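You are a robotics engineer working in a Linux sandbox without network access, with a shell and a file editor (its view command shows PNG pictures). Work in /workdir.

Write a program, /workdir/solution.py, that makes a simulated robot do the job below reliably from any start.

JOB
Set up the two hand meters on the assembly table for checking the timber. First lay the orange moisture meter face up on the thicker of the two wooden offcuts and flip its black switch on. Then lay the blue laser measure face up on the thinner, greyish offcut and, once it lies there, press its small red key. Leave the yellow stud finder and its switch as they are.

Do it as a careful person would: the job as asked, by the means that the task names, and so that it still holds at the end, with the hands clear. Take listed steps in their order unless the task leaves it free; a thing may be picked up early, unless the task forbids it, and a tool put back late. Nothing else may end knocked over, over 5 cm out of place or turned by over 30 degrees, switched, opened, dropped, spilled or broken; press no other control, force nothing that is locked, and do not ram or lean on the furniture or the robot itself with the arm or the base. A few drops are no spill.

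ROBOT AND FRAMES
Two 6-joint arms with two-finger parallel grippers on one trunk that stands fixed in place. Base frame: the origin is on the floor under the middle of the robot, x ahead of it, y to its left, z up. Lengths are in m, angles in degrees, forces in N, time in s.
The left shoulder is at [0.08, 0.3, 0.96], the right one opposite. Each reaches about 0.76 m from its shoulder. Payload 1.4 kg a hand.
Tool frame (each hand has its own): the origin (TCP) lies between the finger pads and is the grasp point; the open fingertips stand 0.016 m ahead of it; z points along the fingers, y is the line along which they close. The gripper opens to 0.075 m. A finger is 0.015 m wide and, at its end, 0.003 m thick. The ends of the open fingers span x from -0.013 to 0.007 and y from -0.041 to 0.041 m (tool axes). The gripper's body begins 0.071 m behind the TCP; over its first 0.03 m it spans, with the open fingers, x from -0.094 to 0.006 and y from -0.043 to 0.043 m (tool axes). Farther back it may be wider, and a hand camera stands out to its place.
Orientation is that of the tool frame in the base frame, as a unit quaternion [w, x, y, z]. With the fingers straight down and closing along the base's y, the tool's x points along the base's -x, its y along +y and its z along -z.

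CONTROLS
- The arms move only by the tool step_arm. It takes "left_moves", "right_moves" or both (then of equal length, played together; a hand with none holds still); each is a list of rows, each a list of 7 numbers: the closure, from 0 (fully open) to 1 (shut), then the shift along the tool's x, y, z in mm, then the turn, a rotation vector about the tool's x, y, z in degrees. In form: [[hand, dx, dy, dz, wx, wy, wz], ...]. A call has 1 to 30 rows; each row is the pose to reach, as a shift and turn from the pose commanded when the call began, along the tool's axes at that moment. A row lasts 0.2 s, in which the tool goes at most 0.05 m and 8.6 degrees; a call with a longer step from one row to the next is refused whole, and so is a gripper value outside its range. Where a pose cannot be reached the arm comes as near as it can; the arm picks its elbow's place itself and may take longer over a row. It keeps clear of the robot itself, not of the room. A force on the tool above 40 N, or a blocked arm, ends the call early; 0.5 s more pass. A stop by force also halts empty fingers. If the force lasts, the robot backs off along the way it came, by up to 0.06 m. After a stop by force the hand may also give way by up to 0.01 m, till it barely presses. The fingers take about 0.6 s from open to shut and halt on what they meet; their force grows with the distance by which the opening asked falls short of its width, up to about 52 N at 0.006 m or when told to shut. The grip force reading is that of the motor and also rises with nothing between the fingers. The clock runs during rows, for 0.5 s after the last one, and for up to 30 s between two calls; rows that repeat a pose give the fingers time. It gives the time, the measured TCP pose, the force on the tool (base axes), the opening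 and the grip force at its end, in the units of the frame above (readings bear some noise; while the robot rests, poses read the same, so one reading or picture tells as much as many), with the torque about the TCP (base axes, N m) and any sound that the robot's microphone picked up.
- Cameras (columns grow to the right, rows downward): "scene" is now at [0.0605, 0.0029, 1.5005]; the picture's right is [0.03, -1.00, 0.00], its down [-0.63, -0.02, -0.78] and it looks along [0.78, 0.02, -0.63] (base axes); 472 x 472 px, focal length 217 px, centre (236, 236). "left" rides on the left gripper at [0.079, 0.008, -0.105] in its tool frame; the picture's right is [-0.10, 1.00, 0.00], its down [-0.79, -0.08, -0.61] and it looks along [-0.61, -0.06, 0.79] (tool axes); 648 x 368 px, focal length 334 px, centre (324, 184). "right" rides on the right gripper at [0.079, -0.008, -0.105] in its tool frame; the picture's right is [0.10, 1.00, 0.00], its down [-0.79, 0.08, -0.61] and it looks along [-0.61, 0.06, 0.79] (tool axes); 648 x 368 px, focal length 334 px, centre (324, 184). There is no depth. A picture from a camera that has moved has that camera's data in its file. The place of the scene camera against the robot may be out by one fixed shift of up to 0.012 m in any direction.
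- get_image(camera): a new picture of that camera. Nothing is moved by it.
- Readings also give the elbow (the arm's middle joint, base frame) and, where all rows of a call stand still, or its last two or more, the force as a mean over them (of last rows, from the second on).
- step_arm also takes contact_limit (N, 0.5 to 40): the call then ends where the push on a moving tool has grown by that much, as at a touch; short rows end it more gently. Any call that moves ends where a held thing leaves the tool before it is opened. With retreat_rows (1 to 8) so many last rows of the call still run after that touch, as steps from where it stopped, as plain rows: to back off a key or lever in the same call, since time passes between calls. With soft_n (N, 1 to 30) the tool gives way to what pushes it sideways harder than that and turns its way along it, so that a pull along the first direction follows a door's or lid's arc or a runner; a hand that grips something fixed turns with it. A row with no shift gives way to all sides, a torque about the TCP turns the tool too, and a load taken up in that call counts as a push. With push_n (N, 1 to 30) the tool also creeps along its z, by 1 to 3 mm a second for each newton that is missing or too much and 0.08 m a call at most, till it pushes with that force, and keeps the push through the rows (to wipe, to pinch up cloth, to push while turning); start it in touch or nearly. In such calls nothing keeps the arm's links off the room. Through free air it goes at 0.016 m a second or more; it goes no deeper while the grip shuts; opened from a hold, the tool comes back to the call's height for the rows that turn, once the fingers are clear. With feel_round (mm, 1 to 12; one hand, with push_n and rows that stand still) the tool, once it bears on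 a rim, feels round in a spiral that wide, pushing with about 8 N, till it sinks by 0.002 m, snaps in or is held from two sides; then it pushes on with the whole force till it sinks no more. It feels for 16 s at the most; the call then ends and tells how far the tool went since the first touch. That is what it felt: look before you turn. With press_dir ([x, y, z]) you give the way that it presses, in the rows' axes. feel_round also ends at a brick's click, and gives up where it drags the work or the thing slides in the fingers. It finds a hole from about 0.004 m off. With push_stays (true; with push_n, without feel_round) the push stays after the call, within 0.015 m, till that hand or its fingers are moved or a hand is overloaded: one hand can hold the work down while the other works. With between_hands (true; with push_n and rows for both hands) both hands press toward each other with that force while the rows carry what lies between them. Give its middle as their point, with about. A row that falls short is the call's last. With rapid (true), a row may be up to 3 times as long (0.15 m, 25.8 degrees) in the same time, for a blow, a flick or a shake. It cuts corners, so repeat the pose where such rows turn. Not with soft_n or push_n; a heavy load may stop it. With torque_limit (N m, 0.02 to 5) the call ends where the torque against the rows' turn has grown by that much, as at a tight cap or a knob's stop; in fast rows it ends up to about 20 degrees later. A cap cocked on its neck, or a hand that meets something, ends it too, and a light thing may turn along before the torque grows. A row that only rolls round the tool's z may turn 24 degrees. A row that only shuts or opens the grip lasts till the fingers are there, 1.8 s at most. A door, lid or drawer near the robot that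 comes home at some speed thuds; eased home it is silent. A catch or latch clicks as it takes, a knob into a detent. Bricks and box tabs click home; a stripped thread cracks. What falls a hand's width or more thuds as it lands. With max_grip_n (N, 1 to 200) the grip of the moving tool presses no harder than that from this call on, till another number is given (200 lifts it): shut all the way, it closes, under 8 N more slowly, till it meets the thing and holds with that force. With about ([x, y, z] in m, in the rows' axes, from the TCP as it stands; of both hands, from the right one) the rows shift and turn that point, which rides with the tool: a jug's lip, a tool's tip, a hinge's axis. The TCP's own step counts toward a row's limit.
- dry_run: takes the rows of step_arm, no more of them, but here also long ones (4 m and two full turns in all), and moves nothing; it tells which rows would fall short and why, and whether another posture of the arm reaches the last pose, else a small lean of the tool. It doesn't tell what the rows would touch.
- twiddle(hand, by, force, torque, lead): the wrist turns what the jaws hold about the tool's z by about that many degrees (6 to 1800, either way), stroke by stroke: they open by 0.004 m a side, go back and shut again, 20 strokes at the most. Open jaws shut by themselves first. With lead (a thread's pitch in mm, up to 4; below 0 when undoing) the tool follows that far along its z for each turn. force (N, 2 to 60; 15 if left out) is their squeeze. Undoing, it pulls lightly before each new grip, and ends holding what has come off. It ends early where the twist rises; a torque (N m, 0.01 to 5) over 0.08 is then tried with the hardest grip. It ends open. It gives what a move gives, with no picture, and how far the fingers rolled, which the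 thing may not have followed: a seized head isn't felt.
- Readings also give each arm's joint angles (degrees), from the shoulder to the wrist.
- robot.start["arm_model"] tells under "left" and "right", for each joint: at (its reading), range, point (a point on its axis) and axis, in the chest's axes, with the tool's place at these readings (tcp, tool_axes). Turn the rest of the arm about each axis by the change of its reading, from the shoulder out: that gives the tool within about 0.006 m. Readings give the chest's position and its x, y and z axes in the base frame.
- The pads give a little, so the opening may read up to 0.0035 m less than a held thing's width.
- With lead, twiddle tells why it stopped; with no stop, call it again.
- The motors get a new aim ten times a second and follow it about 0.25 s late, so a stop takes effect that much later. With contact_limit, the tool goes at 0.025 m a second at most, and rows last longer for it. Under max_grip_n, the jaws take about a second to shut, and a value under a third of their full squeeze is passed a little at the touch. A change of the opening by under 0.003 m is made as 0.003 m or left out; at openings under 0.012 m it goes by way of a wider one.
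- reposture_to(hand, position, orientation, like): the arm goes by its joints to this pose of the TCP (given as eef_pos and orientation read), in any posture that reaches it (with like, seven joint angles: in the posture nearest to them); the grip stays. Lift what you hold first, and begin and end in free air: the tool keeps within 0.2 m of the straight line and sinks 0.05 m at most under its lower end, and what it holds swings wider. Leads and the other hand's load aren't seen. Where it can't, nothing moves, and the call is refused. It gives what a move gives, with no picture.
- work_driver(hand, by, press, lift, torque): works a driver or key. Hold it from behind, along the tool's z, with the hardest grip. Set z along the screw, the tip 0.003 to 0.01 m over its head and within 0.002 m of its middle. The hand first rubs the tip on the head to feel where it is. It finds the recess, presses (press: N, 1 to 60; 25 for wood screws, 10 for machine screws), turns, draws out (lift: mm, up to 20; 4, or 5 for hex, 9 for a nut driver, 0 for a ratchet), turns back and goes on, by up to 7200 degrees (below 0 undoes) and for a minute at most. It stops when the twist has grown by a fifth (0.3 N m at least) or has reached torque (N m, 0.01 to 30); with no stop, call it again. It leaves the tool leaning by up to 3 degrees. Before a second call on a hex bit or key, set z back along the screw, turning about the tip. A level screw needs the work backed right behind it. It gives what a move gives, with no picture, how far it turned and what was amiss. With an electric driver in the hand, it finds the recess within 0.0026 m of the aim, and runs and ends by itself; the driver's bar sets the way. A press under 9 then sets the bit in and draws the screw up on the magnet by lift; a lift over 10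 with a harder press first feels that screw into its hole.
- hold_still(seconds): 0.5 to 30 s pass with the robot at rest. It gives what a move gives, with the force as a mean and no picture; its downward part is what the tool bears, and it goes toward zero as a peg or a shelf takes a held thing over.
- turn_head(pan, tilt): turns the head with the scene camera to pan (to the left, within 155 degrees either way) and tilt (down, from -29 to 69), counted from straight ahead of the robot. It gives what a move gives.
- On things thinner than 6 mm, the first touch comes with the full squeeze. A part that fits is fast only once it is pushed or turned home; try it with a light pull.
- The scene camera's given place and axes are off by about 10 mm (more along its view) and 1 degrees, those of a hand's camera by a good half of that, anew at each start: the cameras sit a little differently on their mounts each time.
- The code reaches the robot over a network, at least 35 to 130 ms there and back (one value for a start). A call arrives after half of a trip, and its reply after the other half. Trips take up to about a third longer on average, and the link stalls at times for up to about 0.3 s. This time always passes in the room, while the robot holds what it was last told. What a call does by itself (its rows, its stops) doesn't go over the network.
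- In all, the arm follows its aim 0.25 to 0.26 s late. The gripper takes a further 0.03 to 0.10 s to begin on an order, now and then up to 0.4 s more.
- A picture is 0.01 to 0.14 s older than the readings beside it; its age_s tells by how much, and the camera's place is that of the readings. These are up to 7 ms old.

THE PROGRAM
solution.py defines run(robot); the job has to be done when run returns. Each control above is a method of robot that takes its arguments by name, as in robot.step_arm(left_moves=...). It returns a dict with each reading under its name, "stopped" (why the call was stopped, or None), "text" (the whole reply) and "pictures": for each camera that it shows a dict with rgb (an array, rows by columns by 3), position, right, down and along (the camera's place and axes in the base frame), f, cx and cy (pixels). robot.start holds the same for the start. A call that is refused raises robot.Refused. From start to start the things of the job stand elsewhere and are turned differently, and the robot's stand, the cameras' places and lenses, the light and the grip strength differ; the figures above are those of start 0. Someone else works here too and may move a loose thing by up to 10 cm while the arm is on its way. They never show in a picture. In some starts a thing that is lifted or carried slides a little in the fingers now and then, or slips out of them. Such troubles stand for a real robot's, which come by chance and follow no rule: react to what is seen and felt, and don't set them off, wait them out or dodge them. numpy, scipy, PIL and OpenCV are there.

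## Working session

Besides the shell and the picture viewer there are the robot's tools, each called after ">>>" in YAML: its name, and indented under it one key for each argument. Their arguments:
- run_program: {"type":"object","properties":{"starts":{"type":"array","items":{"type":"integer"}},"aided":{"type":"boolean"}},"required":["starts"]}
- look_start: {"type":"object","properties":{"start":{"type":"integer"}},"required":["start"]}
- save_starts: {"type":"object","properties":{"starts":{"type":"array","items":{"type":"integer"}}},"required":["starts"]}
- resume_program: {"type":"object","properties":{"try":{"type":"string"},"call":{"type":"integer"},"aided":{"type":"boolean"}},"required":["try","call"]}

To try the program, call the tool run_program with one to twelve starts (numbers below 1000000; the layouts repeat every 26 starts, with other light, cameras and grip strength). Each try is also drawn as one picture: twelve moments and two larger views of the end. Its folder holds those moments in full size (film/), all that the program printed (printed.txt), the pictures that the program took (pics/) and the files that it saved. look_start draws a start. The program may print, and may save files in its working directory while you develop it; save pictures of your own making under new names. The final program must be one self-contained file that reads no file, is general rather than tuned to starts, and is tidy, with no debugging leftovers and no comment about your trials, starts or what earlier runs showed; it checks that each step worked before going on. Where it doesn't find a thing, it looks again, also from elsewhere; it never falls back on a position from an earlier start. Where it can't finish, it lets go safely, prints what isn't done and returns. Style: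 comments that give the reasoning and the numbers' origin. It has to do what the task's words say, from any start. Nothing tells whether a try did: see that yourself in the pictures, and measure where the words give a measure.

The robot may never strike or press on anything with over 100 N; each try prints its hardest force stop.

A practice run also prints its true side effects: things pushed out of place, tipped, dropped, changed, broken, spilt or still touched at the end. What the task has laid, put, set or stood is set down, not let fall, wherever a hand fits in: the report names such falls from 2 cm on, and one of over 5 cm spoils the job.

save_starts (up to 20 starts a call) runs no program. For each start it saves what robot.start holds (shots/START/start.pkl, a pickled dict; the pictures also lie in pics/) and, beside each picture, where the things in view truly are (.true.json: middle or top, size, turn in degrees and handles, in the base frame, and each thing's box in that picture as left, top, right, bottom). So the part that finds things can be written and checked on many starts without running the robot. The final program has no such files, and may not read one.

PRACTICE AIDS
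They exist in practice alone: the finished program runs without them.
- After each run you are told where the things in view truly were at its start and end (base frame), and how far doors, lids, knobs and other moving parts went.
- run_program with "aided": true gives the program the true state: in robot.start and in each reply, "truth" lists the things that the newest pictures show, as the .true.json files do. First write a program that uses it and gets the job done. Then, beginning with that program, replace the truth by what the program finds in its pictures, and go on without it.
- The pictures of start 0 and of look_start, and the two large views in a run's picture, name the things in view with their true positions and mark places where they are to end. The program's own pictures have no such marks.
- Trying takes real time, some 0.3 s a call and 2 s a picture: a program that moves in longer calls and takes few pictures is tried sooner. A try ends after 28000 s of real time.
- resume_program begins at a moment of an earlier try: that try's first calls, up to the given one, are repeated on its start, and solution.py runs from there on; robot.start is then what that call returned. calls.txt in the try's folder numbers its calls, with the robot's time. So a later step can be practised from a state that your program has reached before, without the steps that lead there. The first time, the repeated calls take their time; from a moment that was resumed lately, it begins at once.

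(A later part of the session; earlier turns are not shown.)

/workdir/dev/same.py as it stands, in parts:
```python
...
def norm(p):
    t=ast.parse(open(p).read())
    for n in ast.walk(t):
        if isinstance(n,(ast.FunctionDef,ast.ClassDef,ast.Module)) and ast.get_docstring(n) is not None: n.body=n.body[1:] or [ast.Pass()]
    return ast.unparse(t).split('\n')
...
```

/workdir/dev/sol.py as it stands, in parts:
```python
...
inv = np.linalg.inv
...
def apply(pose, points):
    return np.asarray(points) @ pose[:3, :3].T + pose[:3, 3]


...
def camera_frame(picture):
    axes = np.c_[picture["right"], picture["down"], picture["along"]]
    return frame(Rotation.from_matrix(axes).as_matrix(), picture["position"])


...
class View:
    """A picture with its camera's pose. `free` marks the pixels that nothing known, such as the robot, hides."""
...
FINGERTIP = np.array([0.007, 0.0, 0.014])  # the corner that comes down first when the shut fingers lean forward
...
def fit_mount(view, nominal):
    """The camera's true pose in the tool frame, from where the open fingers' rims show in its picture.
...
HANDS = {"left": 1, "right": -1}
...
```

View /workdir/z.png

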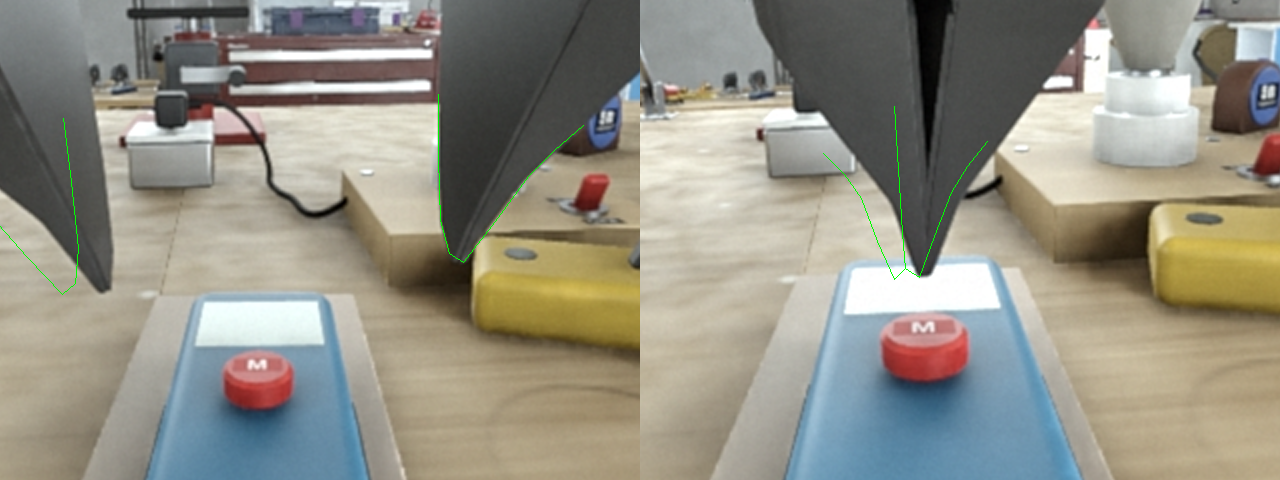

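```bash
cd /workdir/dev && cat > mt.py <<'E'
from rec import *
import sol,os
def build():
    out=[]
    for d in sorted(glob.glob('/workdir/runs/02[2-9]_*')+glob.glob('/workdir/runs/03*')):
        st,R=pickle.load(open(d+'/rec.pkl','rb'))
        for h in HANDS:
            L=[(r['pictures'][h],s['arm']) for n,k,kw,r,s in R if k=='get_image' and kw['camera']==h and s['arm']['gap']>.074]
            if L:
                p=L[0][0];out.append(dict(run=d[-12:],hand=h,nominal=inv(L[0][1]['reading'])@camera_frame(p),pics=[st['pictures'][h]]+[x[0] for x in L[:6]]))
    pickle.dump(out,open('mt.pkl','wb'))
if 'b' in sys.argv: build()
D=pickle.load(open('mt.pkl','rb'))
def tips(M): return apply(inv(M),np.array([FINGERTIP]))[0]*1000
def one(k):
    e=D[k];return np.array([tips(sol.fit_mount(View(p,np.eye(4)),e['nominal'])) for p in e['pics']])-tips(e['nominal'])
if __name__=='__main__':
    from multiprocessing import Pool
    R=Pool(2).map(one,range(len(D)));pickle.dump(R,open('mt1.pkl','wb'))
    dev=[np.linalg.norm(r-np.median(r,0),axis=1) for r in R]
    print(len(D),'start pic',np.percentile([d[0] for d in dev],[50,80,95,100]),'others',np.percentile(np.concatenate([d[1:] for d in dev]),[50,80,95,99,100]))
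    print('medians sd',np.std([np.median(r,0) for r in R],0),np.mean([np.median(r,0) for r in R],0),np.abs([np.median(r,0) for r in R]).max(0))
    for e,d in zip(D,dev):
        if d.max()>3: print(e['run'],e['hand'],d.round(1))
E
time python3 mt.py b
```

```text
90 start pic [ 0.78   2.306 14.784 26.907] others [ 0.346  0.929  1.939  6.244 15.673]
medians sd [3.317 3.85  6.099] [ 0.148 -0.102  2.396] [ 7.91  10.064 15.44 ]
022_start204 left [3.2 0.1 0.1 0.3 0.4 0.2]
022_start212 left [3.2 0.  0.2 0.7 0.6 0. ]
023_start218 left [15.7  0.8  1.3  2.5  1.7  0.   2.4]
023_start219 left [3.8 0.7 0.  0.9 1.4 0. ]
024_start223 left [12.2  0.1  0.1  0.1]
025_start230 left [2.3 0.1 0.3 0.3 1.  5.7 0.1]
027_start233 left [3.2 0.1 0.  0.  0.  0. ]
029_start234 left [26.9  0.1  0.4  0.1  0.1  0.4]
029_start234 right [0.5 0.1 2.9 3.4 3.3 0.4 0.4]
029_start239 left [0.3 0.2 7.  0.1 0.1 0.1]
029_start241 left [3.6 0.2 1.3 0.7 1.2 1.  0.3]
030_start243 left [0.1 0.2 1.7 0.4 4.3 0.6]
030_start243 right [0.8 7.7 0.5 0.2 0.9 0.7 0.2]
030_start244 left [16.4 14.1  1.9  0.3  0.8  0.9  1.2]
030_start246 left [15.1  0.5  0.5  0.5  0.5  0.5]
030_start247 left [20.1  0.6  0.6  0.3  0.4  0.2  0.1]
030_start248 left [14.4  1.   2.5  1.3  0.8  0.2  0. ]
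030_start248 right [0.5 1.3 2.9 0.1 4.2 0.2]
030_start249 right [0.1 0.4 0.8 9.2 1.3]
030_start250 right [ 0.1  0.3  2.1  0.1  2.8  1.1 15.7]
real	3m28.237s
user	5m25.113s
sys	1m14.270s
```

```bash
cd /workdir/dev && ls && wc -l p1.py p2.py p3.py p4.py && cat build.py && cat mt.py
```

```text
__pycache__
base0.py
build.py
c1.py
c2.py
c3.py
cams.pkl
cl.py
close.pkl
dbg.py
dbg2.py
fit0.py
hov.py
hv.py
inj.py
inj_tail.py
k0.py
k1.py
keep.pkl
kin.py
lg.sh
mont.py
mounts.pkl
mt.pkl
mt.py
mt1.pkl
old
p1.py
p2.py
p3.py
p4.py
rec.py
same.py
sol.py
t1.py
t10.py
t11.py
t12.py
t13.py
t14.py
t2.py
t20.py
t21.py
t22.py
t23.py
t24.py
t25.py
t3.py
t30.py
t31.py
t32.py
t33.py
t34.py
t35.py
t36.py
t37.py
t38.py
t39.py
t4.py
t40.py
t41.py
t42.py
t43.py
t44.py
t45.py
t46.py
t47.py
t48.py
t49.py
t5.py
t50.py
t51.py
t52.py
t53.py
t54.py
t55.py
t56.py
t6.py
t7.py
t7.txt
t8.py
t9.py
tv.py
vision.py
xp.py
  712 p1.py
   76 p2.py
  278 p3.py
  621 p4.py
 1687 total
import sys,os
D='/workdir/dev/'
s=''.join(open(D+f).read() for f in('p1.py','p2.py','p3.py','p4.py') if os.path.exists(D+f))
open(D+'sol.py','w').write(s)
if len(sys.argv)>1:
    open('/workdir/solution.py','w').write(s+(open(D+sys.argv[1]).read() if sys.argv[1]!='final' else ''))
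from rec import *
import sol,os
def build():
    out=[]
    for d in sorted(glob.glob('/workdir/runs/02[2-9]_*')+glob.glob('/workdir/runs/03*')):
        st,R=pickle.load(open(d+'/rec.pkl','rb'))
        for h in HANDS:
            L=[(r['pictures'][h],s['arm']) for n,k,kw,r,s in R if k=='get_image' and kw['camera']==h and s['arm']['gap']>.074]
            if L:
                p=L[0][0];out.append(dict(run=d[-12:],hand=h,nominal=inv(L[0][1]['reading'])@camera_frame(p),pics=[st['pictures'][h]]+[x[0] for x in L[:6]]))
    pickle.dump(out,open('mt.pkl','wb'))
if 'b' in sys.argv: build()
D=pickle.load(open('mt.pkl','rb'))
def tips(M): return apply(inv(M),np.array([FINGERTIP]))[0]*1000
def one(k):
    e=D[k];return np.array([tips(sol.fit_mount(View(p,np.eye(4)),e['nominal'])) for p in e['pics']])-tips(e['nominal'])
if __name__=='__main__':
    from multiprocessing import Pool
    R=Pool(2).map(one,range(len(D)));pickle.dump(R,open('mt1.pkl','wb'))
    dev=[np.linalg.norm(r-np.median(r,0),axis=1) for r in R]
    print(len(D),'start pic',np.percentile([d[0] for d in dev],[50,80,95,100]),'others',np.percentile(np.concatenate([d[1:] for d in dev]),[50,80,95,99,100]))
    print('medians sd',np.std([np.median(r,0) for r in R],0),np.mean([np.median(r,0) for r in R],0),np.abs([np.median(r,0) for r in R]).max(0))
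    for e,d in zip(D,dev):
        if d.max()>3: print(e['run'],e['hand'],d.round(1))
```

```bash
cd /workdir/dev && sed -n 1,330p p1.py
```

```text
"""Lay the moisture meter on the thick offcut and switch it on, then the laser measure on the thin one and press its key.

The job runs in rounds. Each round surveys the table with the head camera, makes the one move that is due (carry a
meter, flip the switch or press the key) and draws back. So the next survey checks every move, and a thing that has
been shifted or has slipped is dealt with like any other state of the table.

The head camera and the arms' readings are each a centimetre or two out. All fine work is therefore aimed with the
hand's own camera, by fitting a model of the meter to its picture.

Lengths are in m and angles in degrees unless noted. A pose is a 4 x 4 matrix, in the base frame unless noted.
"""
from collections import namedtuple
from functools import partial

import cv2
import numpy as np
from scipy.optimize import least_squares
from scipy.spatial.transform import Rotation
from scipy.special import expit

UP = np.array([0.0, 0.0, 1.0])
TABLE_Z = 0.900  # height of the assembly table's top
# The part of the table that is searched, as middle and half size: all that the arms can reach, and 0.1 m more.
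WORK_MIDDLE, WORK_SPREAD = np.array([0.62, 0.05]), np.array([0.25, 0.5])


# ---------------------------------------------------------------- geometry

inv = np.linalg.inv


def frame(rot=None, pos=(0, 0, 0)):
    out = np.eye(4)
    if rot is not None:
        out[:3, :3] = rot
    out[:3, 3] = pos
    return out


def turn(axis, degrees):
    return Rotation.from_euler(axis, degrees, degrees=True).as_matrix()


def nudge(six):
    """Frame of a shift (m) and a rotation vector (rad)."""
    return frame(Rotation.from_rotvec(six[3:]).as_matrix(), six[:3])


def apply(pose, points):
    return np.asarray(points) @ pose[:3, :3].T + pose[:3, 3]


def flat(x, y, z, yaw):
    return frame(turn("z", yaw), (x, y, z))


def about(point, rot):
    """Frame that turns things about this point."""
    return frame(rot, point - rot @ point)


def yaw_of(pose):
    return np.degrees(np.arctan2(pose[1, 0], pose[0, 0]))


def roll_of(pose):
    return np.degrees(np.arctan2(pose[2, 1], pose[2, 2]))


def wrap(degrees, period=360.0):
    return (degrees + period / 2) % period - period / 2


def lattice(xs, ys, zs):
    return np.stack(np.meshgrid(xs, ys, zs), -1).reshape(-1, 3)


def shifted(poses, shift):
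    poses = np.array(poses)
    poses[..., :3, 3] += shift
    return poses


def backed(poses, distance):
    """Tool poses drawn back along their fingers."""
    return poses @ frame(pos=(0, 0, -distance))


def rounded_box(size, radius, centre):
    """Points whose convex hull is a box with rounded edges."""
    steps = np.linspace(0, np.pi / 2, 5)
    octant = np.array([[np.cos(e) * np.cos(a), np.cos(e) * np.sin(a), np.sin(e)] for e in steps for a in steps])
    corner = np.array(size) / 2 - radius + radius * np.unique(octant.round(6), axis=0)
    return np.vstack([corner * (i, j, k) for i in (-1, 1) for j in (-1, 1) for k in (-1, 1)]) + centre


# ---------------------------------------------------------------- the meters

# All sizes are measured on the things themselves. A meter's frame has its origin in the middle of its back,
# x toward the display's end and z out of its face.
LEVER_PIVOT = np.array([-0.020, 0.0, 0.028])     # hinge of the moisture meter's switch, a lever that stands on its face
LEVER_SIZE = np.array([0.0068, 0.0136, 0.026])
LEVER_THROW = 25.0                               # it leans this far away from the display when off, toward it when on
KEY_TOP = np.array([-0.012, 0.0, 0.036])         # the laser measure's red key
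KEY_RADIUS = 0.009


def lever_points(lean):
    return rounded_box(LEVER_SIZE, 0.002, UP * LEVER_SIZE[2] / 2) @ turn("y", lean).T + LEVER_PIVOT


def key_points():
    a = np.linspace(0, 2 * np.pi, 24, endpoint=False)
    ring = KEY_RADIUS * np.c_[np.cos(a), np.sin(a), 0 * a]
    return np.vstack([KEY_TOP + 0.88 * ring, KEY_TOP + ring - 0.0012 * UP, KEY_TOP + ring - 0.007 * UP])


class Meter:
    """A meter's shape, as outlines for fitting to edges and as coloured patches for matching to areas.

    `display` is (from x, to x, half width) on its face; `panel` is (from x, to x, from z, to z) of the dark grip
    panel on each side.
    """

    def __init__(self, colour, size, display, panel):
        self.colour, self.size = colour, np.array(size)
        half, edge = self.size / 2, 0.007  # the housings' edges are rounded by this radius
        self.middle = UP * half[2]
        self.hull = rounded_box(size, edge, UP * half[2])
        self.display = None if display is None else np.array(
            [[x, y, size[2] + 0.0003] for x in display[:2] for y in (-display[2], display[2])])
        self.panels = [np.array([[x, side * (half[1] + 0.0004), z] for x in panel[:2] for z in panel[2:]])
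                       for side in (-1, 1)]
        # What stands out of the face. The stud finder's box takes in its switch whichever way round it lies.
        self.knob = {"orange": np.vstack([lever_points(-LEVER_THROW), lever_points(LEVER_THROW)]),
                     "blue": key_points(), "yellow": rounded_box((0.06, 0.016, 0.05), 0.0, UP * 0.03)}[colour]

        # Patches of 0.004 m, about a pixel of the head camera, laid on a sharp box and drawn in to the rounded one.
        points, areas = [], []
        for axis in range(3):
            u, v = [k for k in range(3) if k != axis]
            counts = np.ceil(self.size / 0.004).astype(int)
            grid = np.meshgrid(*[((np.arange(counts[k]) + 0.5) / counts[k] - 0.5) * size[k] for k in (u, v)])
            for side in (-1, 1):
                face = np.full((grid[0].size, 3), side * half[axis])
                face[:, u], face[:, v] = grid[0].ravel(), grid[1].ravel()
                points.append(face)
                areas.append(np.full(len(face), size[u] * size[v] / len(face)))
        points = np.vstack(points)
        core = np.clip(points, edge - half, half - edge)
        reach = np.linalg.norm(points - core, axis=1, keepdims=True)
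        self.normals = (points - core) / reach
        self.points = core + edge * self.normals + UP * half[2]
        self.areas = np.concatenate(areas) * (edge / reach[:, 0]) ** 2

        # The kind of each patch: 0 painted, 1 dark, 2 display, 3 red key.
        x, y, z = self.points.T
        top, flank = self.normals[:, 2] > 0.9, abs(self.normals[:, 1]) > 0.9
        self.kinds = np.zeros(len(x), int)
        self.kinds[flank & (x > panel[0]) & (x < panel[1]) & (z > panel[2]) & (z < panel[3])] = 1
        if display is not None:
            self.kinds[top & (x > display[0]) & (x < display[1]) & (abs(y) < display[2])] = 2
        if colour == "blue":
            self.kinds[top & (np.hypot(x - KEY_TOP[0], y) < KEY_RADIUS)] = 3
        else:
            self.kinds[top & (abs(x - LEVER_PIVOT[0]) < 0.008) & (abs(y) < 0.006)] = 1

    def rolled(self, roll):
        """Pose of the meter when it rests over the origin, rolled about its length by so many degrees."""
        pose = frame(turn("x", roll)) @ frame(pos=-self.middle)
        return shifted(pose, -apply(pose, self.hull)[:, 2].min() * UP)


METERS = {
    "moisture meter": Meter("orange", (0.120, 0.048, 0.028), (0.0188, 0.0412, 0.0182),
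                            (-0.0487, -0.0052, 0.0062, 0.0223)),
    "laser measure": Meter("blue", (0.115, 0.050, 0.028), (0.0131, 0.0434, 0.0191),
                           (-0.0463, -0.005, 0.0063, 0.0225)),
    "stud finder": Meter("yellow", (0.140, 0.060, 0.030), None, (-0.057, -0.007, 0.006, 0.023)),
}


# ---------------------------------------------------------------- pictures

def camera_frame(picture):
    axes = np.c_[picture["right"], picture["down"], picture["along"]]
    return frame(Rotation.from_matrix(axes).as_matrix(), picture["position"])


FLOOR = 12                   # added to pixel values before the logarithm, so that grain in the dark stays small
BURNT = np.log(249 + FLOOR)  # a channel this near to 255 is overexposed


class View:
    """A picture with its camera's pose. `free` marks the pixels that nothing known, such as the robot, hides."""

    def __init__(self, picture, pose):
        self.pose = pose
        self.rgb = picture["rgb"].astype(np.float32)
        self.f = picture["f"]
        self.centre = np.array([picture["cx"], picture["cy"]]) - 0.5
        self.logs = np.log(cv2.GaussianBlur(self.rgb, (0, 0), 0.6) + FLOOR)
        self.free = np.zeros(self.rgb.shape[:2], np.float32)
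        self.free[3:-3, 3:-3] = 1

    def classify(self):
        """Map how surely each pixel is orange, blue, yellow, red or dark.

        Colours are taken as log ratios to the table's wood in the same picture, which cancels exposure and colour
        cast. Each threshold lies between the tone of a paint and that of its nearest look-alike, mostly bare wood.
        The pale maps, with thresholds half as high, take in paint that glare has bleached; they are too loose to
        find a meter by, but they put its outline at the rim and not where the glare begins.
        """
        spots = np.stack(np.meshgrid(np.arange(0.48, 0.8, 0.005), np.arange(-0.4, 0.45, 0.005), TABLE_Z), -1)
        pixels = self.project(spots.reshape(-1, 3))
        seen = sample(self.logs, pixels)[sample(self.free, pixels) > 0.99]
        # The wood is about 0.10 redder than green and 0.18 greener than blue; the bounds leave room for any cast.
        tint = -np.diff(seen, axis=1)
        woody = (np.abs(tint - (0.10, 0.18)) < (0.13, 0.16)).all(1) & (seen[:, 0] < BURNT)
        if woody.sum() > 60:
            self.wood = np.median(seen[woody], axis=0)
        else:
            self.wood = np.median(self.logs) + np.array([0.10, 0.0, -0.18])
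        self.tone = self.logs - self.wood.astype(np.float32)
        red, green, blue = np.moveaxis(self.tone, 2, 0)
        if (seen[:, 0] > BURNT).sum() > 0.15 * len(seen):
            # A burnt-out channel reads too low and would make orange look like wood. On both, red runs ahead of
            # green about as green does of blue, so it is restored from the channels below it.
            burnt = self.logs > BURNT
            np.maximum(green, blue, out=green, where=burnt[..., 1])
            np.maximum(red, green + 0.9 * (green - blue).clip(0) * ~burnt[..., 1], out=red, where=burnt[..., 0])
        warm, yellow = red - green, green - blue
        is_red = expit((warm - 0.12) / 0.03) * expit((0.5 * warm - 0.24 - yellow) / 0.03)
        cold = -warm - 0.3 * yellow
        is_blue = expit((cold - 0.27) / 0.02)
        # Glare bleaches orange but also brightens it, whereas shade warms the wood but darkens it.
        glow = warm - 0.4 * np.minimum(yellow, 0.3) + 0.25 * np.clip(red, -0.3, 0.12)
        not_red = expit((yellow + 0.15 - 0.5 * warm) / 0.03)
        self.maps = {
            "orange": expit((glow - 0.085) / 0.012) * not_red,
            "blue": is_blue,
            "pale orange": expit((glow - 0.035) / 0.012) * not_red,
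            "pale blue": expit((cold - 0.145) / 0.02),
            "yellow": expit((yellow - 1.2 * warm - 0.13) / 0.02) * expit((0.15 - warm) / 0.02) * expit(yellow / 0.03),
            "red": is_red,
            "dark": expit((-green - 0.3) / 0.08) * expit(-yellow / 0.03) * (1 - is_blue) * (1 - is_red),
        }

    def pixels(self, in_camera):
        return in_camera[..., :2] / np.maximum(in_camera[..., 2:], 0.01) * self.f + self.centre

    def project(self, points):
        return self.pixels(apply(inv(self.pose), points))

    def on_level(self, pixel, z):
        """The point at height z that this pixel shows."""
        ray = self.pose[:3, :3] @ np.r_[(pixel - self.centre) / self.f, 1.0]
        return self.pose[:3, 3] + ray * (z - self.pose[2, 3]) / min(ray[2], -1e-3)

    def along_ray(self, point, z):
        """Shift that takes the point to height z along its line of sight."""
        ray = point - self.pose[:3, 3]
        return ray * (z - point[2]) / ray[2]

    def cover(self, points, margin):
        """Mark what the hull of these points hides, and so many pixels round it, as not free."""
        local = apply(inv(self.pose), points)
        local = local[local[:, 2] > 0.012]
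        if len(local) > 2:
            hull = cv2.convexHull(self.pixels(local).clip(-4000, 4000).astype(np.int32))
            cv2.fillConvexPoly(self.free, hull, 0)
            cv2.polylines(self.free, [hull], True, 0, 2 * margin + 1)


def sample(image, pixels):
    """Interpolated values at an array of pixel positions; zero outside the image."""
    pixels = pixels.astype(np.float32)
    shape = pixels.shape[:-1]
    pixels = pixels.reshape(-1, shape[-1], 2)
    values = cv2.remap(image, pixels, None, cv2.INTER_LINEAR, borderMode=cv2.BORDER_CONSTANT)
    return values.reshape(shape + image.shape[2:])


def slopes_of(image):
    return np.dstack([cv2.Sobel(image, -1, 1, 0), cv2.Sobel(image, -1, 0, 1)]) / 8


def flat_poses(states):
    """Poses for rows of (x, y, z, yaw)."""
    poses = np.tile(np.eye(4), (len(states), 1, 1))
    c, s = np.cos(np.radians(states[:, 3])), np.sin(np.radians(states[:, 3]))
    poses[:, 0, 0], poses[:, 0, 1], poses[:, 1, 0], poses[:, 1, 1] = c, -s, s, c
    poses[:, :3, 3] = states[:, :3]
    return poses


def climb(score, start, spread, rounds=8, count=70):
    """Cross-entropy search for the state with the highest score."""
    rng = np.random.default_rng(0)
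    best, shape = np.array(start, float), np.diag(spread)
    for _ in range(rounds):
        states = best + rng.standard_normal((count, len(best))) @ shape
        states[0] = best
        scores = score(states)
        elite = states[np.argsort(-scores)[:count // 7]]
        spread_now = (elite - best).T @ (elite - best) / len(elite)
        shape = np.linalg.cholesky(0.7 * spread_now + 0.15 * shape.T @ shape + 1e-14 * np.eye(len(best))).T
        best = elite[0]
    return best, scores.max()


# ---------------------------------------------------------------- finding the meters

def meter_layers(view, meter):
    """For each kind of patch, how much each pixel speaks for (above zero) or against its lying there."""
    body, dark, red = view.maps[meter.colour], view.maps["dark"], view.maps["red"]
    other = (1 - body) * (1 - dark) * (1 - red)
    key = red if meter.colour == "blue" else 0 * red
    layers = [body - other - (red - key), dark - other - 0.3 * body, 0.4 * other - 0.8 * body - dark, 2 * red - other]
    return [(layer * view.free).astype(np.float32) for layer in layers]


def meter_score(view, meter, layers, poses):
    """For each pose, the sum of the layers over the pixels that the meter would cover."""
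    local = inv(view.pose) @ poses
    eye = -np.einsum("kji,kj->ki", local[:, :3, :3], local[:, :3, 3])
    facing = eye @ meter.normals.T - (meter.points * meter.normals).sum(1)
    total = 0.0
    for kind, layer in enumerate(layers):
        chosen = (meter.kinds == kind) & (facing.max(0) > 0)
```

```bash
cd /workdir/dev && sed -n 330,712p p1.py
```

```text
        chosen = (meter.kinds == kind) & (facing.max(0) > 0)
        if chosen.any():
            points = meter.points[chosen] @ local[:, :3, :3].transpose(0, 2, 1) + local[:, None, :3, 3]
            area = meter.areas[chosen] * facing[:, chosen].clip(0) * view.f ** 2 / points[..., 2].clip(0.02) ** 3
            total = total + (area * sample(layer, view.pixels(points))).sum(1)
    return total + np.zeros(len(poses))


def outline(view, local, points, step=5.0):
    """Points every `step` pixels along the silhouette of a convex part, and its outward normals in the picture.

    `local` is the part's pose in the camera's frame.
    """
    inside = apply(local, points)
    keep = inside[:, 2] > 0.012
    if keep.sum() < 3:
        return np.zeros((0, 3)), np.zeros((0, 2))
    points, inside = points[keep], inside[keep]
    pixels = view.pixels(inside)
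    a = cv2.convexHull(pixels.astype(np.float32), returnPoints=False)[:, 0]
    b = np.roll(a, -1)
    lengths = np.linalg.norm(pixels[b] - pixels[a], axis=1) + 1e-9
    run = np.r_[0, np.cumsum(lengths)]
    count = int(np.clip(run[-1] / step, 12, 200))
    along = (np.arange(count) + 0.5) / count * run[-1]
    k = np.searchsorted(run, along) - 1
    a, b, t = a[k], b[k], (along - run[k]) / lengths[k]
    t = t * inside[a, 2] / (t * inside[a, 2] + (1 - t) * inside[b, 2])  # from a share in the picture to one in space
    way = (pixels[b] - pixels[a]) / lengths[k, None]
    return points[a] + (points[b] - points[a]) * t[:, None], np.c_[way[:, 1], -way[:, 0]]


def find_edges(view, inner, pixels, normals, reach):
    """Search along each normal, in half pixels, for the sharpest change of colour at which the map `inner` falls off.

    Returns the places found, which of them are clear edges, and which could be seen at all.
    """
    steps = np.arange(-reach - 4, reach + 4.01, 0.5)
    line = pixels[:, None] + normals[:, None] * steps[None, :, None]
    across = np.c_[-normals[:, 1], normals[:, 0]][:, None]
    inside, colour = (sum(sample(image, line + k * across) for k in (-1.5, 0, 1.5)) / 3 for image in (inner, view.rgb))
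    drop = sum(np.roll(inside, k, 1) - np.roll(inside, -k, 1) for k in (3, 4, 5, 6)) / 4
    slope = np.linalg.norm(np.roll(colour, 1, 1) - np.roll(colour, -1, 1), axis=2)
    rows = np.arange(len(pixels))
    best = (drop.clip(0) * slope)[:, 8:-8].argmax(1) + 8
    near = np.stack([slope[rows, best + k] for k in range(-2, 3)], 1)
    near = (near - 0.5 * near.max(1, keepdims=True)).clip(0) + 1e-6
    found = pixels + normals * (steps[best] + 0.5 * near @ np.arange(-2, 3) / near.sum(1))[:, None]
    seen = sample(view.free, np.stack([found, pixels])).min(0) > 0.99
    return found, seen & (drop[rows, best] > 0.4), seen


def refine_meter(view, meter, pose, height_sd, lean_sd):
    """Fit all six freedoms to the edges of body, display, panels and key, searching ever nearer to the outline.

    Height and lean are held to those of the given pose within height_sd and lean_sd.
    Returns the pose, the share of the visible outline that agrees with it, and the share that is visible.
    """
    body, dark, red = view.maps[meter.colour], view.maps["dark"], view.maps["red"]
    to_camera, height, upright = inv(view.pose), apply(pose, meter.middle)[2], pose[2, :3]
    for reach in (16, 12, 8, 5, 3, 3):
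        local = to_camera @ pose
        eye = inv(local)[:3, 3]
        parts = [(meter.hull, 0.6 * (body + view.maps["pale " + meter.colour]))]  # either map alone makes a clear edge
        # Display and panels count only when seen at more than 7 and 12 degrees; flatter, their edges merge.
        if eye[2] - meter.size[2] > 0.12 * np.linalg.norm(eye):
            parts.append((meter.display, (1 - body) * (1 - dark) * (1 - red)))
        parts += [(panel, dark) for panel in meter.panels
                  if eye[1] * np.sign(panel[0, 1]) - meter.size[1] / 2 > 0.2 * np.linalg.norm(eye)]
        if meter.colour == "blue" and eye[2] > meter.size[2]:
            parts.append((key_points(), red))
        pieces = []
        for index, (points, inner) in enumerate(parts):
            points, normals = outline(view, local, points)
            if len(points):
                found, good, seen = find_edges(view, inner, view.pixels(apply(local, points)), normals,
                                               reach if index == 0 else min(reach, 8))
                pieces.append((points, normals, found, good, seen))
        if not pieces:
            return pose, 0.0, 0.0
        points, normals, found, good, seen = (np.concatenate(column) for column in zip(*pieces))

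        def misses(six):
            return ((view.pixels(apply(local @ nudge(six), points)) - found) * normals).sum(1)

        def cost(six):  # grows only with the logarithm of a miss, so that false edges have little say
            miss = misses(six)[good] / max(reach / 4, 0.8)
            moved = pose @ nudge(six)
            return np.r_[0.5 * np.sign(miss) * np.sqrt(np.log1p(miss ** 2)),
                         (apply(moved, meter.middle)[2] - height) / height_sd,
                         moved[:2, :3] @ upright / np.radians(lean_sd), six[:3] / 0.03, six[3:] / 0.3]

        six = least_squares(cost, np.zeros(6), x_scale=[0.001] * 3 + [0.01] * 3, method="lm", max_nfev=150).x
        pose = pose @ nudge(six)
    agree = good & (np.abs(misses(six)) < 1.5)
    return pose, agree.sum() / max(seen.sum(), 1), seen.mean()


def find_meter(view, meter, height, height_sd, near, spread, attitude=np.eye(4)):
    """Pose of the meter, resting in this attitude at about this height within `spread` of `near`, or None."""
    layers = meter_layers(view, meter)
    # Seeds: the largest blobs of its colour that cover at least a quarter of a square of its width.
    mask = cv2.morphologyEx(((view.maps[meter.colour] > 0.5) & (view.free > 0)).astype(np.uint8),
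                            cv2.MORPH_CLOSE, np.ones((3, 3), np.uint8))
    _, _, stats, middles = cv2.connectedComponentsWithStats(mask)
    seeds = []
    for area, middle in zip(stats[1:, 4], middles[1:]):
        spot = view.on_level(middle, height + 0.6 * meter.size[2])
        span = view.f * meter.size[1] / np.linalg.norm(spot - view.pose[:3, 3])
        if area > 0.25 * span ** 2 and (np.abs(spot[:2] - near[:2]) < spread).all():
            seeds.append((area, spot))
    seeds = sorted(seeds, key=lambda seed: -seed[0])[:3]
    if not seeds:
        return None

    def score(states):
        return meter_score(view, meter, layers, flat_poses(states) @ attitude) / seeds[0][0] \
            - 0.01 * ((states[:, 2] - height) / height_sd) ** 2

    # A coarse grid round the seeds, then a fine search from the two best distinct axes, each both ways round.
    shifts = (-0.024, -0.012, 0, 0.012, 0.024)
    tries = []
    for yaw in range(0, 360, 20):
        states = np.array([[spot[0] + dx, spot[1] + dy, height, yaw]
                           for _, spot in seeds for dx in shifts for dy in shifts])
        scores = score(states)
        tries.append((scores.max(), states[scores.argmax()]))
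    tries.sort(key=lambda entry: -entry[0])
    starts = [tries[0][1], next(s for _, s in tries if abs(wrap(s[3] - tries[0][1][3], 180)) > 30)]
    state, _ = max((climb(score, start + [0, 0, 0, half], [0.008, 0.008, height_sd / 2, 8], rounds=10)
                    for start in starts for half in (0, 180)), key=lambda entry: entry[1])
    return flat(*state) @ attitude


def survey_meter(view, meter, expected):
    """The meter as seen whole from a hand, in whatever way it lies; None if it is not clearly seen.

    It is looked for within 0.13 m: the 0.1 m by which it may have been moved, and the cameras' error.
    """
    layers, height = meter_layers(view, meter), expected[2, 3]

    def fit(start, lean_sd):
        pose, agreement, seen = refine_meter(view, meter, start, 0.012, lean_sd)
        return meter_score(view, meter, layers, pose[None])[0], agreement * (seen > 0.3), pose

    starts = [expected, find_meter(view, meter, height, 0.012, expected[:3, 3], 0.13)]
    fits = [max((fit(start, 3) for start in starts if start is not None), key=lambda entry: entry[0])]
    if fits[0][1] < 0.7:  # a right fit has some three quarters of its outline on edges; a fallen meter may lie rolled
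        starts = [find_meter(view, meter, height, 0.012, expected[:3, 3], 0.13, meter.rolled(roll))
                  for roll in (-90, -60, -30, 30, 60, 90, 180)]
        fits += [fit(start, 12) for start in starts + [fits[0][2]] if start is not None]
    _, agreement, pose = max(fits, key=lambda entry: entry[0] * (0.5 + entry[1]))
    return pose if agreement > 0.45 else None


def track_meter(view, meter, expected):
    """The meter as seen from close by; None if it is not about where it was.

    From this low, glare can whiten its whole face, so a fair fit at the old place is enough unless a
    clearly better one is found elsewhere.
    """
    pose, agreement, seen = refine_meter(view, meter, expected, 0.005, 1.2)
    if agreement < 0.7 and expected[2, 2] > 0.99:
        rival = find_meter(view, meter, expected[2, 3], 0.005, expected[:3, 3], 0.13)
        if rival is not None:
            if abs(wrap(yaw_of(rival) - yaw_of(expected))) > 90:
                rival = rival @ flat(0, 0, 0, 180)
            rival, rival_agreement, _ = refine_meter(view, meter, rival, 0.005, 1.2)
            if rival_agreement > agreement + 0.15:
                pose, agreement = rival, rival_agreement
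    return pose if agreement > 0.33 and seen > 0.3 and abs(wrap(yaw_of(pose) - yaw_of(expected))) < 15 else None


def lever_lean(view, pose):
    """Lean of the moisture meter's lever whose outline best follows the picture's dark-to-light edges.

    Only a view from 20 degrees or more off the meter's axis tells it; end-on the outline hardly changes.
    """
    slopes, local = slopes_of(view.logs.mean(2)), inv(view.pose) @ pose
    shifts = lattice(*[np.arange(-3, 3.1, 0.5)] * 2, [0])[:, None, :2]
    leans, scores = np.arange(-LEVER_THROW, LEVER_THROW + 1), []
    for lean in leans:
        points, normals = outline(view, local, lever_points(lean), 1.5)
        rise = (sample(slopes, view.pixels(apply(local, points)) + shifts) * normals).sum(2)
        scores.append((np.tanh(rise / 0.2).mean(1) - 0.004 * (shifts[:, 0] ** 2).sum(1)).max())
    return leans[np.argmax(scores)]


def digit_contrast(view, meter, pose):
    """How much darker than their surroundings any thin marks on the display are (log brightness).

    The display is resampled in steps of 0.0005 m; a mark is anything dark and under 9 steps wide.
    """
    low, high = meter.display[0] + 0.003, meter.display[-1] - 0.003
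    grid = np.stack(np.meshgrid(*[np.arange(low[k], high[k], 0.0005) for k in (0, 1)], meter.size[2]), -1)
    shade = sample(view.logs.mean(2), view.project(apply(pose, grid[:, :, 0])))
    return np.percentile(cv2.morphologyEx(shade, cv2.MORPH_BLACKHAT, np.ones((9, 9), np.uint8)), 90)


# ---------------------------------------------------------------- the hand in its own camera

# One finger in the tool frame (mm, y counted from its pad): the rim that the camera sees, and a hull round all of it.
OPEN_GAP = 0.075
FINGER_RIM = np.array([(-20.5, 0, -6.5), (-12.4, 0, 3.6), (-3, 0, 13), (5, 0, 13.3), (7, 2.5, 14), (7, 5.2, 0),
                       (7, 7.5, -13), (7, 9.8, -19.5), (7, 12.5, -25)]) / 1000
FINGER_HULL = np.array([(7, 0, 14), (7, 3, 14), (-3, 0, 14), (-3, 3, 14), (-21, 0, -6), (-70, 0, -66), (7, 0, -70),
                        (7, 13, -25), (7, 32, -52), (7, 32, -70)]) / 1000
FINGERTIP = np.array([0.007, 0.0, 0.014])  # the corner that comes down first when the shut fingers lean forward
PALM = np.array([(x, y, z) for x in (-0.094, 0.008) for y in (-0.07, 0.07) for z in (-0.066, -0.09)])


def finger(points, side, gap):
    return (points + (0, gap / 2, 0)) * (1, side, 1)


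def fit_mount(view, nominal):
    """The camera's true pose in the tool frame, from where the open fingers' rims show in its picture.

    Its given place is some 0.006 m out, more along its view, and its axes half a degree (0.008 rad). The search
    covers well over twice that. With the mount known, what the camera sees is measured from the fingers themselves.
    """
    slopes = slopes_of(cv2.GaussianBlur(view.logs.mean(2), (0, 0), 1.0))
    points, normals = [], []
    for side in (-1, 1):
        rim = finger(FINGER_RIM, side, OPEN_GAP)
        pixels = view.pixels(apply(inv(nominal), rim))
        for a, b, pa, pb in zip(rim, rim[1:], pixels, pixels[1:]):
            normal = np.array([pb[1] - pa[1], pa[0] - pb[0]]) / np.linalg.norm(pb - pa)
            normal *= np.sign(normal @ (pa - pixels.mean(0)))
            points += [a + (b - a) * t for t in (0.1, 0.3, 0.5, 0.7, 0.9)]
            normals += [normal] * 5
    points, normals = apply(inv(nominal), points), np.array(normals)

    def score(states):
        turned = points + np.cross(states[:, None, 3:], points)
        rise = (sample(slopes, view.pixels(turned + states[:, None, :3])) * normals).sum(2)
        return np.tanh(rise / 0.15).mean(1) - 0.002 * ((states / ([0.004, 0.004, 0.008] + [0.008] * 3)) ** 2).sum(1)

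    across, depth = np.arange(-0.016, 0.0161, 0.0008), np.arange(-0.026, 0.0261, 0.002)
    grid = np.stack(np.meshgrid(across, across, depth, 0, 0, 0), -1).reshape(-1, 6)
    start = grid[np.concatenate([score(chunk) for chunk in np.array_split(grid, 8)]).argmax()]
    state, _ = climb(score, start, [0.0004, 0.0004, 0.001, 0.002, 0.002, 0.004], rounds=12, count=140)
    return nominal @ inv(nudge(state))


# ---------------------------------------------------------------- finding the offcuts

OFFCUT_HALF = np.array([0.110, 0.0445])  # both are 0.22 by 0.089 m


class Offcut:
    """An offcut's thickness and the tone of its top against the table: (brighter, redder, yellower), as log ratios."""

    def __init__(self, height, tone):
        self.height, self.tone = height, np.array(tone)
        self.hull = rounded_box((*2 * OFFCUT_HALF, height), 0.0, UP * height / 2)


OFFCUTS = {"thick offcut": Offcut(0.038, (0.10, -0.01, -0.02)), "thin offcut": Offcut(0.020, (0.21, -0.04, -0.12))}
TO_TONE = np.array([[1 / 3, 1, 0], [1 / 3, -1, 1], [1 / 3, 0, -1]], np.float32)  # from log red, green and blue
# Places round the rim, in half sizes, each with its outward direction.
RIM = np.array([(x, side, 0, side) for x in np.linspace(-0.88, 0.88, 9) for side in (-1, 1)]
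               + [(side, y, side, 0) for y in np.linspace(-0.75, 0.75, 5) for side in (-1, 1)])


def offcut_score(view, offcut, states, inset):
    """For each state, how well the top shows as one even tone that ends at the rim (up to 1).

    Wood on wood has little contrast, so samples just outside the rim are compared with the top's own tone rather than
    with a fixed one. The divisors are the spreads of tone that light and grain give.
    """
    rim, outward = RIM[:, :2] * OFFCUT_HALF, RIM[:, 2:]
    points = np.vstack([rim - inset * outward, rim + inset * outward, 0.6 * rim[::3]])
    points = np.c_[points, np.full(len(points), offcut.height)]
    local = inv(view.pose) @ flat_poses(states)
    pixels = view.pixels(points @ local[:, :3, :3].transpose(0, 2, 1) + local[:, None, :3, 3])
    tone, seen = sample(view.tone, pixels) @ TO_TONE, sample(view.free, pixels) > 0.99
    n = len(rim)
    inner = np.r_[:n, 2 * n:len(points)]
    weight = seen[:, inner] * np.exp(-0.5 * (((tone[:, inner] - offcut.tone) / (0.15, 0.03, 0.04)) ** 2).sum(2)) + 1e-9
    own = (tone[:, inner] * weight[..., None]).sum(1) / weight.sum(1, keepdims=True)
    apart = (((tone - own[:, None]) / (0.07, 0.025, 0.03)) ** 2).sum(2)
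    unlike = apart / (1 + apart)
    both = seen[:, :n] & seen[:, n:2 * n]
    edge = (both * (unlike[:, n:2 * n] - unlike[:, :n])).sum(1) / np.maximum(both.sum(1), 0.4 * n)
    patchy = (seen[:, inner] * unlike[:, inner]).sum(1) / np.maximum(seen[:, inner].sum(1), 1)
    off_tone = (((own - offcut.tone) / (0.12, 0.03, 0.035)) ** 2).sum(1)
    return edge - 0.4 * patchy - 0.5 * off_tone / (3 + off_tone)


def find_offcut(view, offcut):
    """Pose of the offcut anywhere in the work area, and how well it fits."""
    spots = lattice(*[np.arange(c - s, c + s, 0.009) for c, s in zip(WORK_MIDDLE, WORK_SPREAD - 0.05)], [TABLE_Z])
    tries = []
    for yaw in range(0, 180, 6):
        states = np.c_[spots, np.full(len(spots), yaw)]
        scores = offcut_score(view, offcut, states, 0.010)
        tries += [(scores[k], states[k]) for k in np.argsort(-scores)[:2]]
    tries.sort(key=lambda entry: -entry[0])

    def score(states):
        return offcut_score(view, offcut, states, 0.005) - 0.02 * ((states[:, 2] - TABLE_Z) / 0.008) ** 2

    # The height is left a little free, as the camera's given height is out too.
    state, quality = max((climb(score, start, [0.005, 0.005, 0.004, 2.5]) for _, start in tries[:5]),
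                         key=lambda entry: entry[1])
    return shifted(flat(*state), view.along_ray(state[:3], TABLE_Z)), quality


CELL = 0.003  # a little finer than the head camera's pixels on the table


def portrait(view, offcut, pose, border=3):
    """Fine detail of the picture, resampled on the plane of the offcut's top, and where it is valid."""
    xs, ys = (CELL * np.arange(-n, n + 1) for n in np.round(OFFCUT_HALF / CELL) + border)
    pixels = view.project(apply(pose, np.stack(np.meshgrid(xs, ys, offcut.height), -1)[:, :, 0]))
    seen = (sample(view.free, pixels) > 0.99).astype(np.float32)
    tone = sample(view.tone, pixels) @ TO_TONE / np.float32([0.06, 0.03, 0.03]) * seen[..., None]
    around = cv2.GaussianBlur(tone, (0, 0), 3) / (cv2.GaussianBlur(seen, (0, 0), 3)[..., None] + 1e-4)
    return np.tanh(tone - around) * seen[..., None], seen


def follow_offcut(view, offcut, pose, detail, known):
    """Where the offcut's portrait matches, up to 0.12 m from this pose, and how well (correlation).

    The table's own grain gives chance matches of up to a third, so a new place has to beat that clearly.
    """
    reach, options = round(0.12 / CELL), []
    for yaw in (0, -5, 5, -10, 10, -16, 16):
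        turned = pose @ flat(0, 0, 0, yaw)
        area, seen = portrait(view, offcut, turned, 3 + reach)
        common, own, found = (cv2.matchTemplate(image, template, cv2.TM_CCORR) for image, template in (
            (area, detail), (seen, (detail ** 2).sum(2)), ((area ** 2).sum(2), known)))
        match = common / (np.sqrt((own * found).clip(0)) + 0.1 * (detail ** 2).sum() + 1e-6)
        row, column = np.unravel_index(match.argmax(), match.shape)
        moved = turned @ frame(pos=(CELL * (column - reach), CELL * (row - reach), 0))
        options.append((match.max() - 0.003 * abs(yaw), moved, match.max()))
        if yaw == 0:  # the old place wins unless it is clearly beaten
            options.append((max(match[reach, reach] + 0.12, 0.4), pose, match[reach, reach]))
    return max(options, key=lambda option: option[0])[1:]


def rim_strength(view, offcut, states):
    """For each pose of the offcut: how clearly the weaker of its two long edges shows."""
    local = inv(view.pose) @ flat_poses(states)
    weakest = np.inf
    for side in (-1, 1):
        edge = np.linspace((-1, side, 1), (1, side, 1), 56) * (*OFFCUT_HALF, offcut.height)
        points = edge @ local[:, :3, :3].transpose(0, 2, 1) + local[:, None, :3, 3]
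        pixels = view.pixels(points)
        way = np.gradient(pixels, axis=1)
        length = np.linalg.norm(way, axis=2, keepdims=True) + 1e-9
        across = 2.5 * way[..., ::-1] * (1, -1) / length
        seen = np.minimum(sample(view.free, pixels + across), sample(view.free, pixels - across)) > 0.99
        weight = length * (seen & (points[..., 2] > 0.02))[..., None]
        step = (sample(view.tone, pixels + across) - sample(view.tone, pixels - across)) @ TO_TONE / (0.05, 0.02, 0.02)
        # Each step counts by its direction in tone, hardly by its size: along a true edge they all agree.
        step /= np.sqrt(1 + (step ** 2).sum(2, keepdims=True))
        weakest = np.minimum(weakest, np.linalg.norm((weight * step).sum(1), axis=1) / (weight.sum((1, 2)) + 25))
    return weakest


def check_offcut(view, offcut, pose):
    """Look for the offcut's long edges within 0.024 m of this pose; returns the shift to them and their strength.

    That covers the head camera's error, and is too little of the offcut's width to take one edge for the other.
    """
    offsets = lattice(np.arange(-0.024, 0.0241, 0.0012), np.arange(-0.006, 0.0061, 0.002), np.arange(-6, 6.1))
    states = np.c_[pose[:3, 3] + offsets[:, :1] * pose[:3, 1] + offsets[:, 1:2] * UP, yaw_of(pose) + offsets[:, 2]]
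    strengths = rim_strength(view, offcut, states)
    return offsets[strengths.argmax(), 0] * pose[:3, 1], strengths.max()


def find_detector(view, near):
    """Pose of the white smoke detector if it lies within 0.25 m of this point, else None."""
    brightness, warm, yellow = np.moveaxis(view.tone @ TO_TONE, 2, 0)
    white = (expit((-warm - yellow - 0.17) / 0.03) * expit((brightness + 0.1) / 0.05) * view.free).astype(np.float32)
    # It is a disc 0.13 m across, and the one tall thing that the hand may meet beside the thick offcut.
    disc = lattice(*[np.linspace(-0.06, 0.06, 9)] * 2, [0.03])
    disc = disc[np.hypot(disc[:, 0], disc[:, 1]) < 0.062]
    spots = lattice(np.arange(-0.15, 0.151, 0.01), np.arange(-0.25, 0.251, 0.01), [0]) + (near[0], near[1], TABLE_Z)
    shares = sample(white, view.project(spots[:, None] + disc)).mean(1)
    return frame(pos=spots[shares.argmax()]) if shares.max() > 0.5 else None
```

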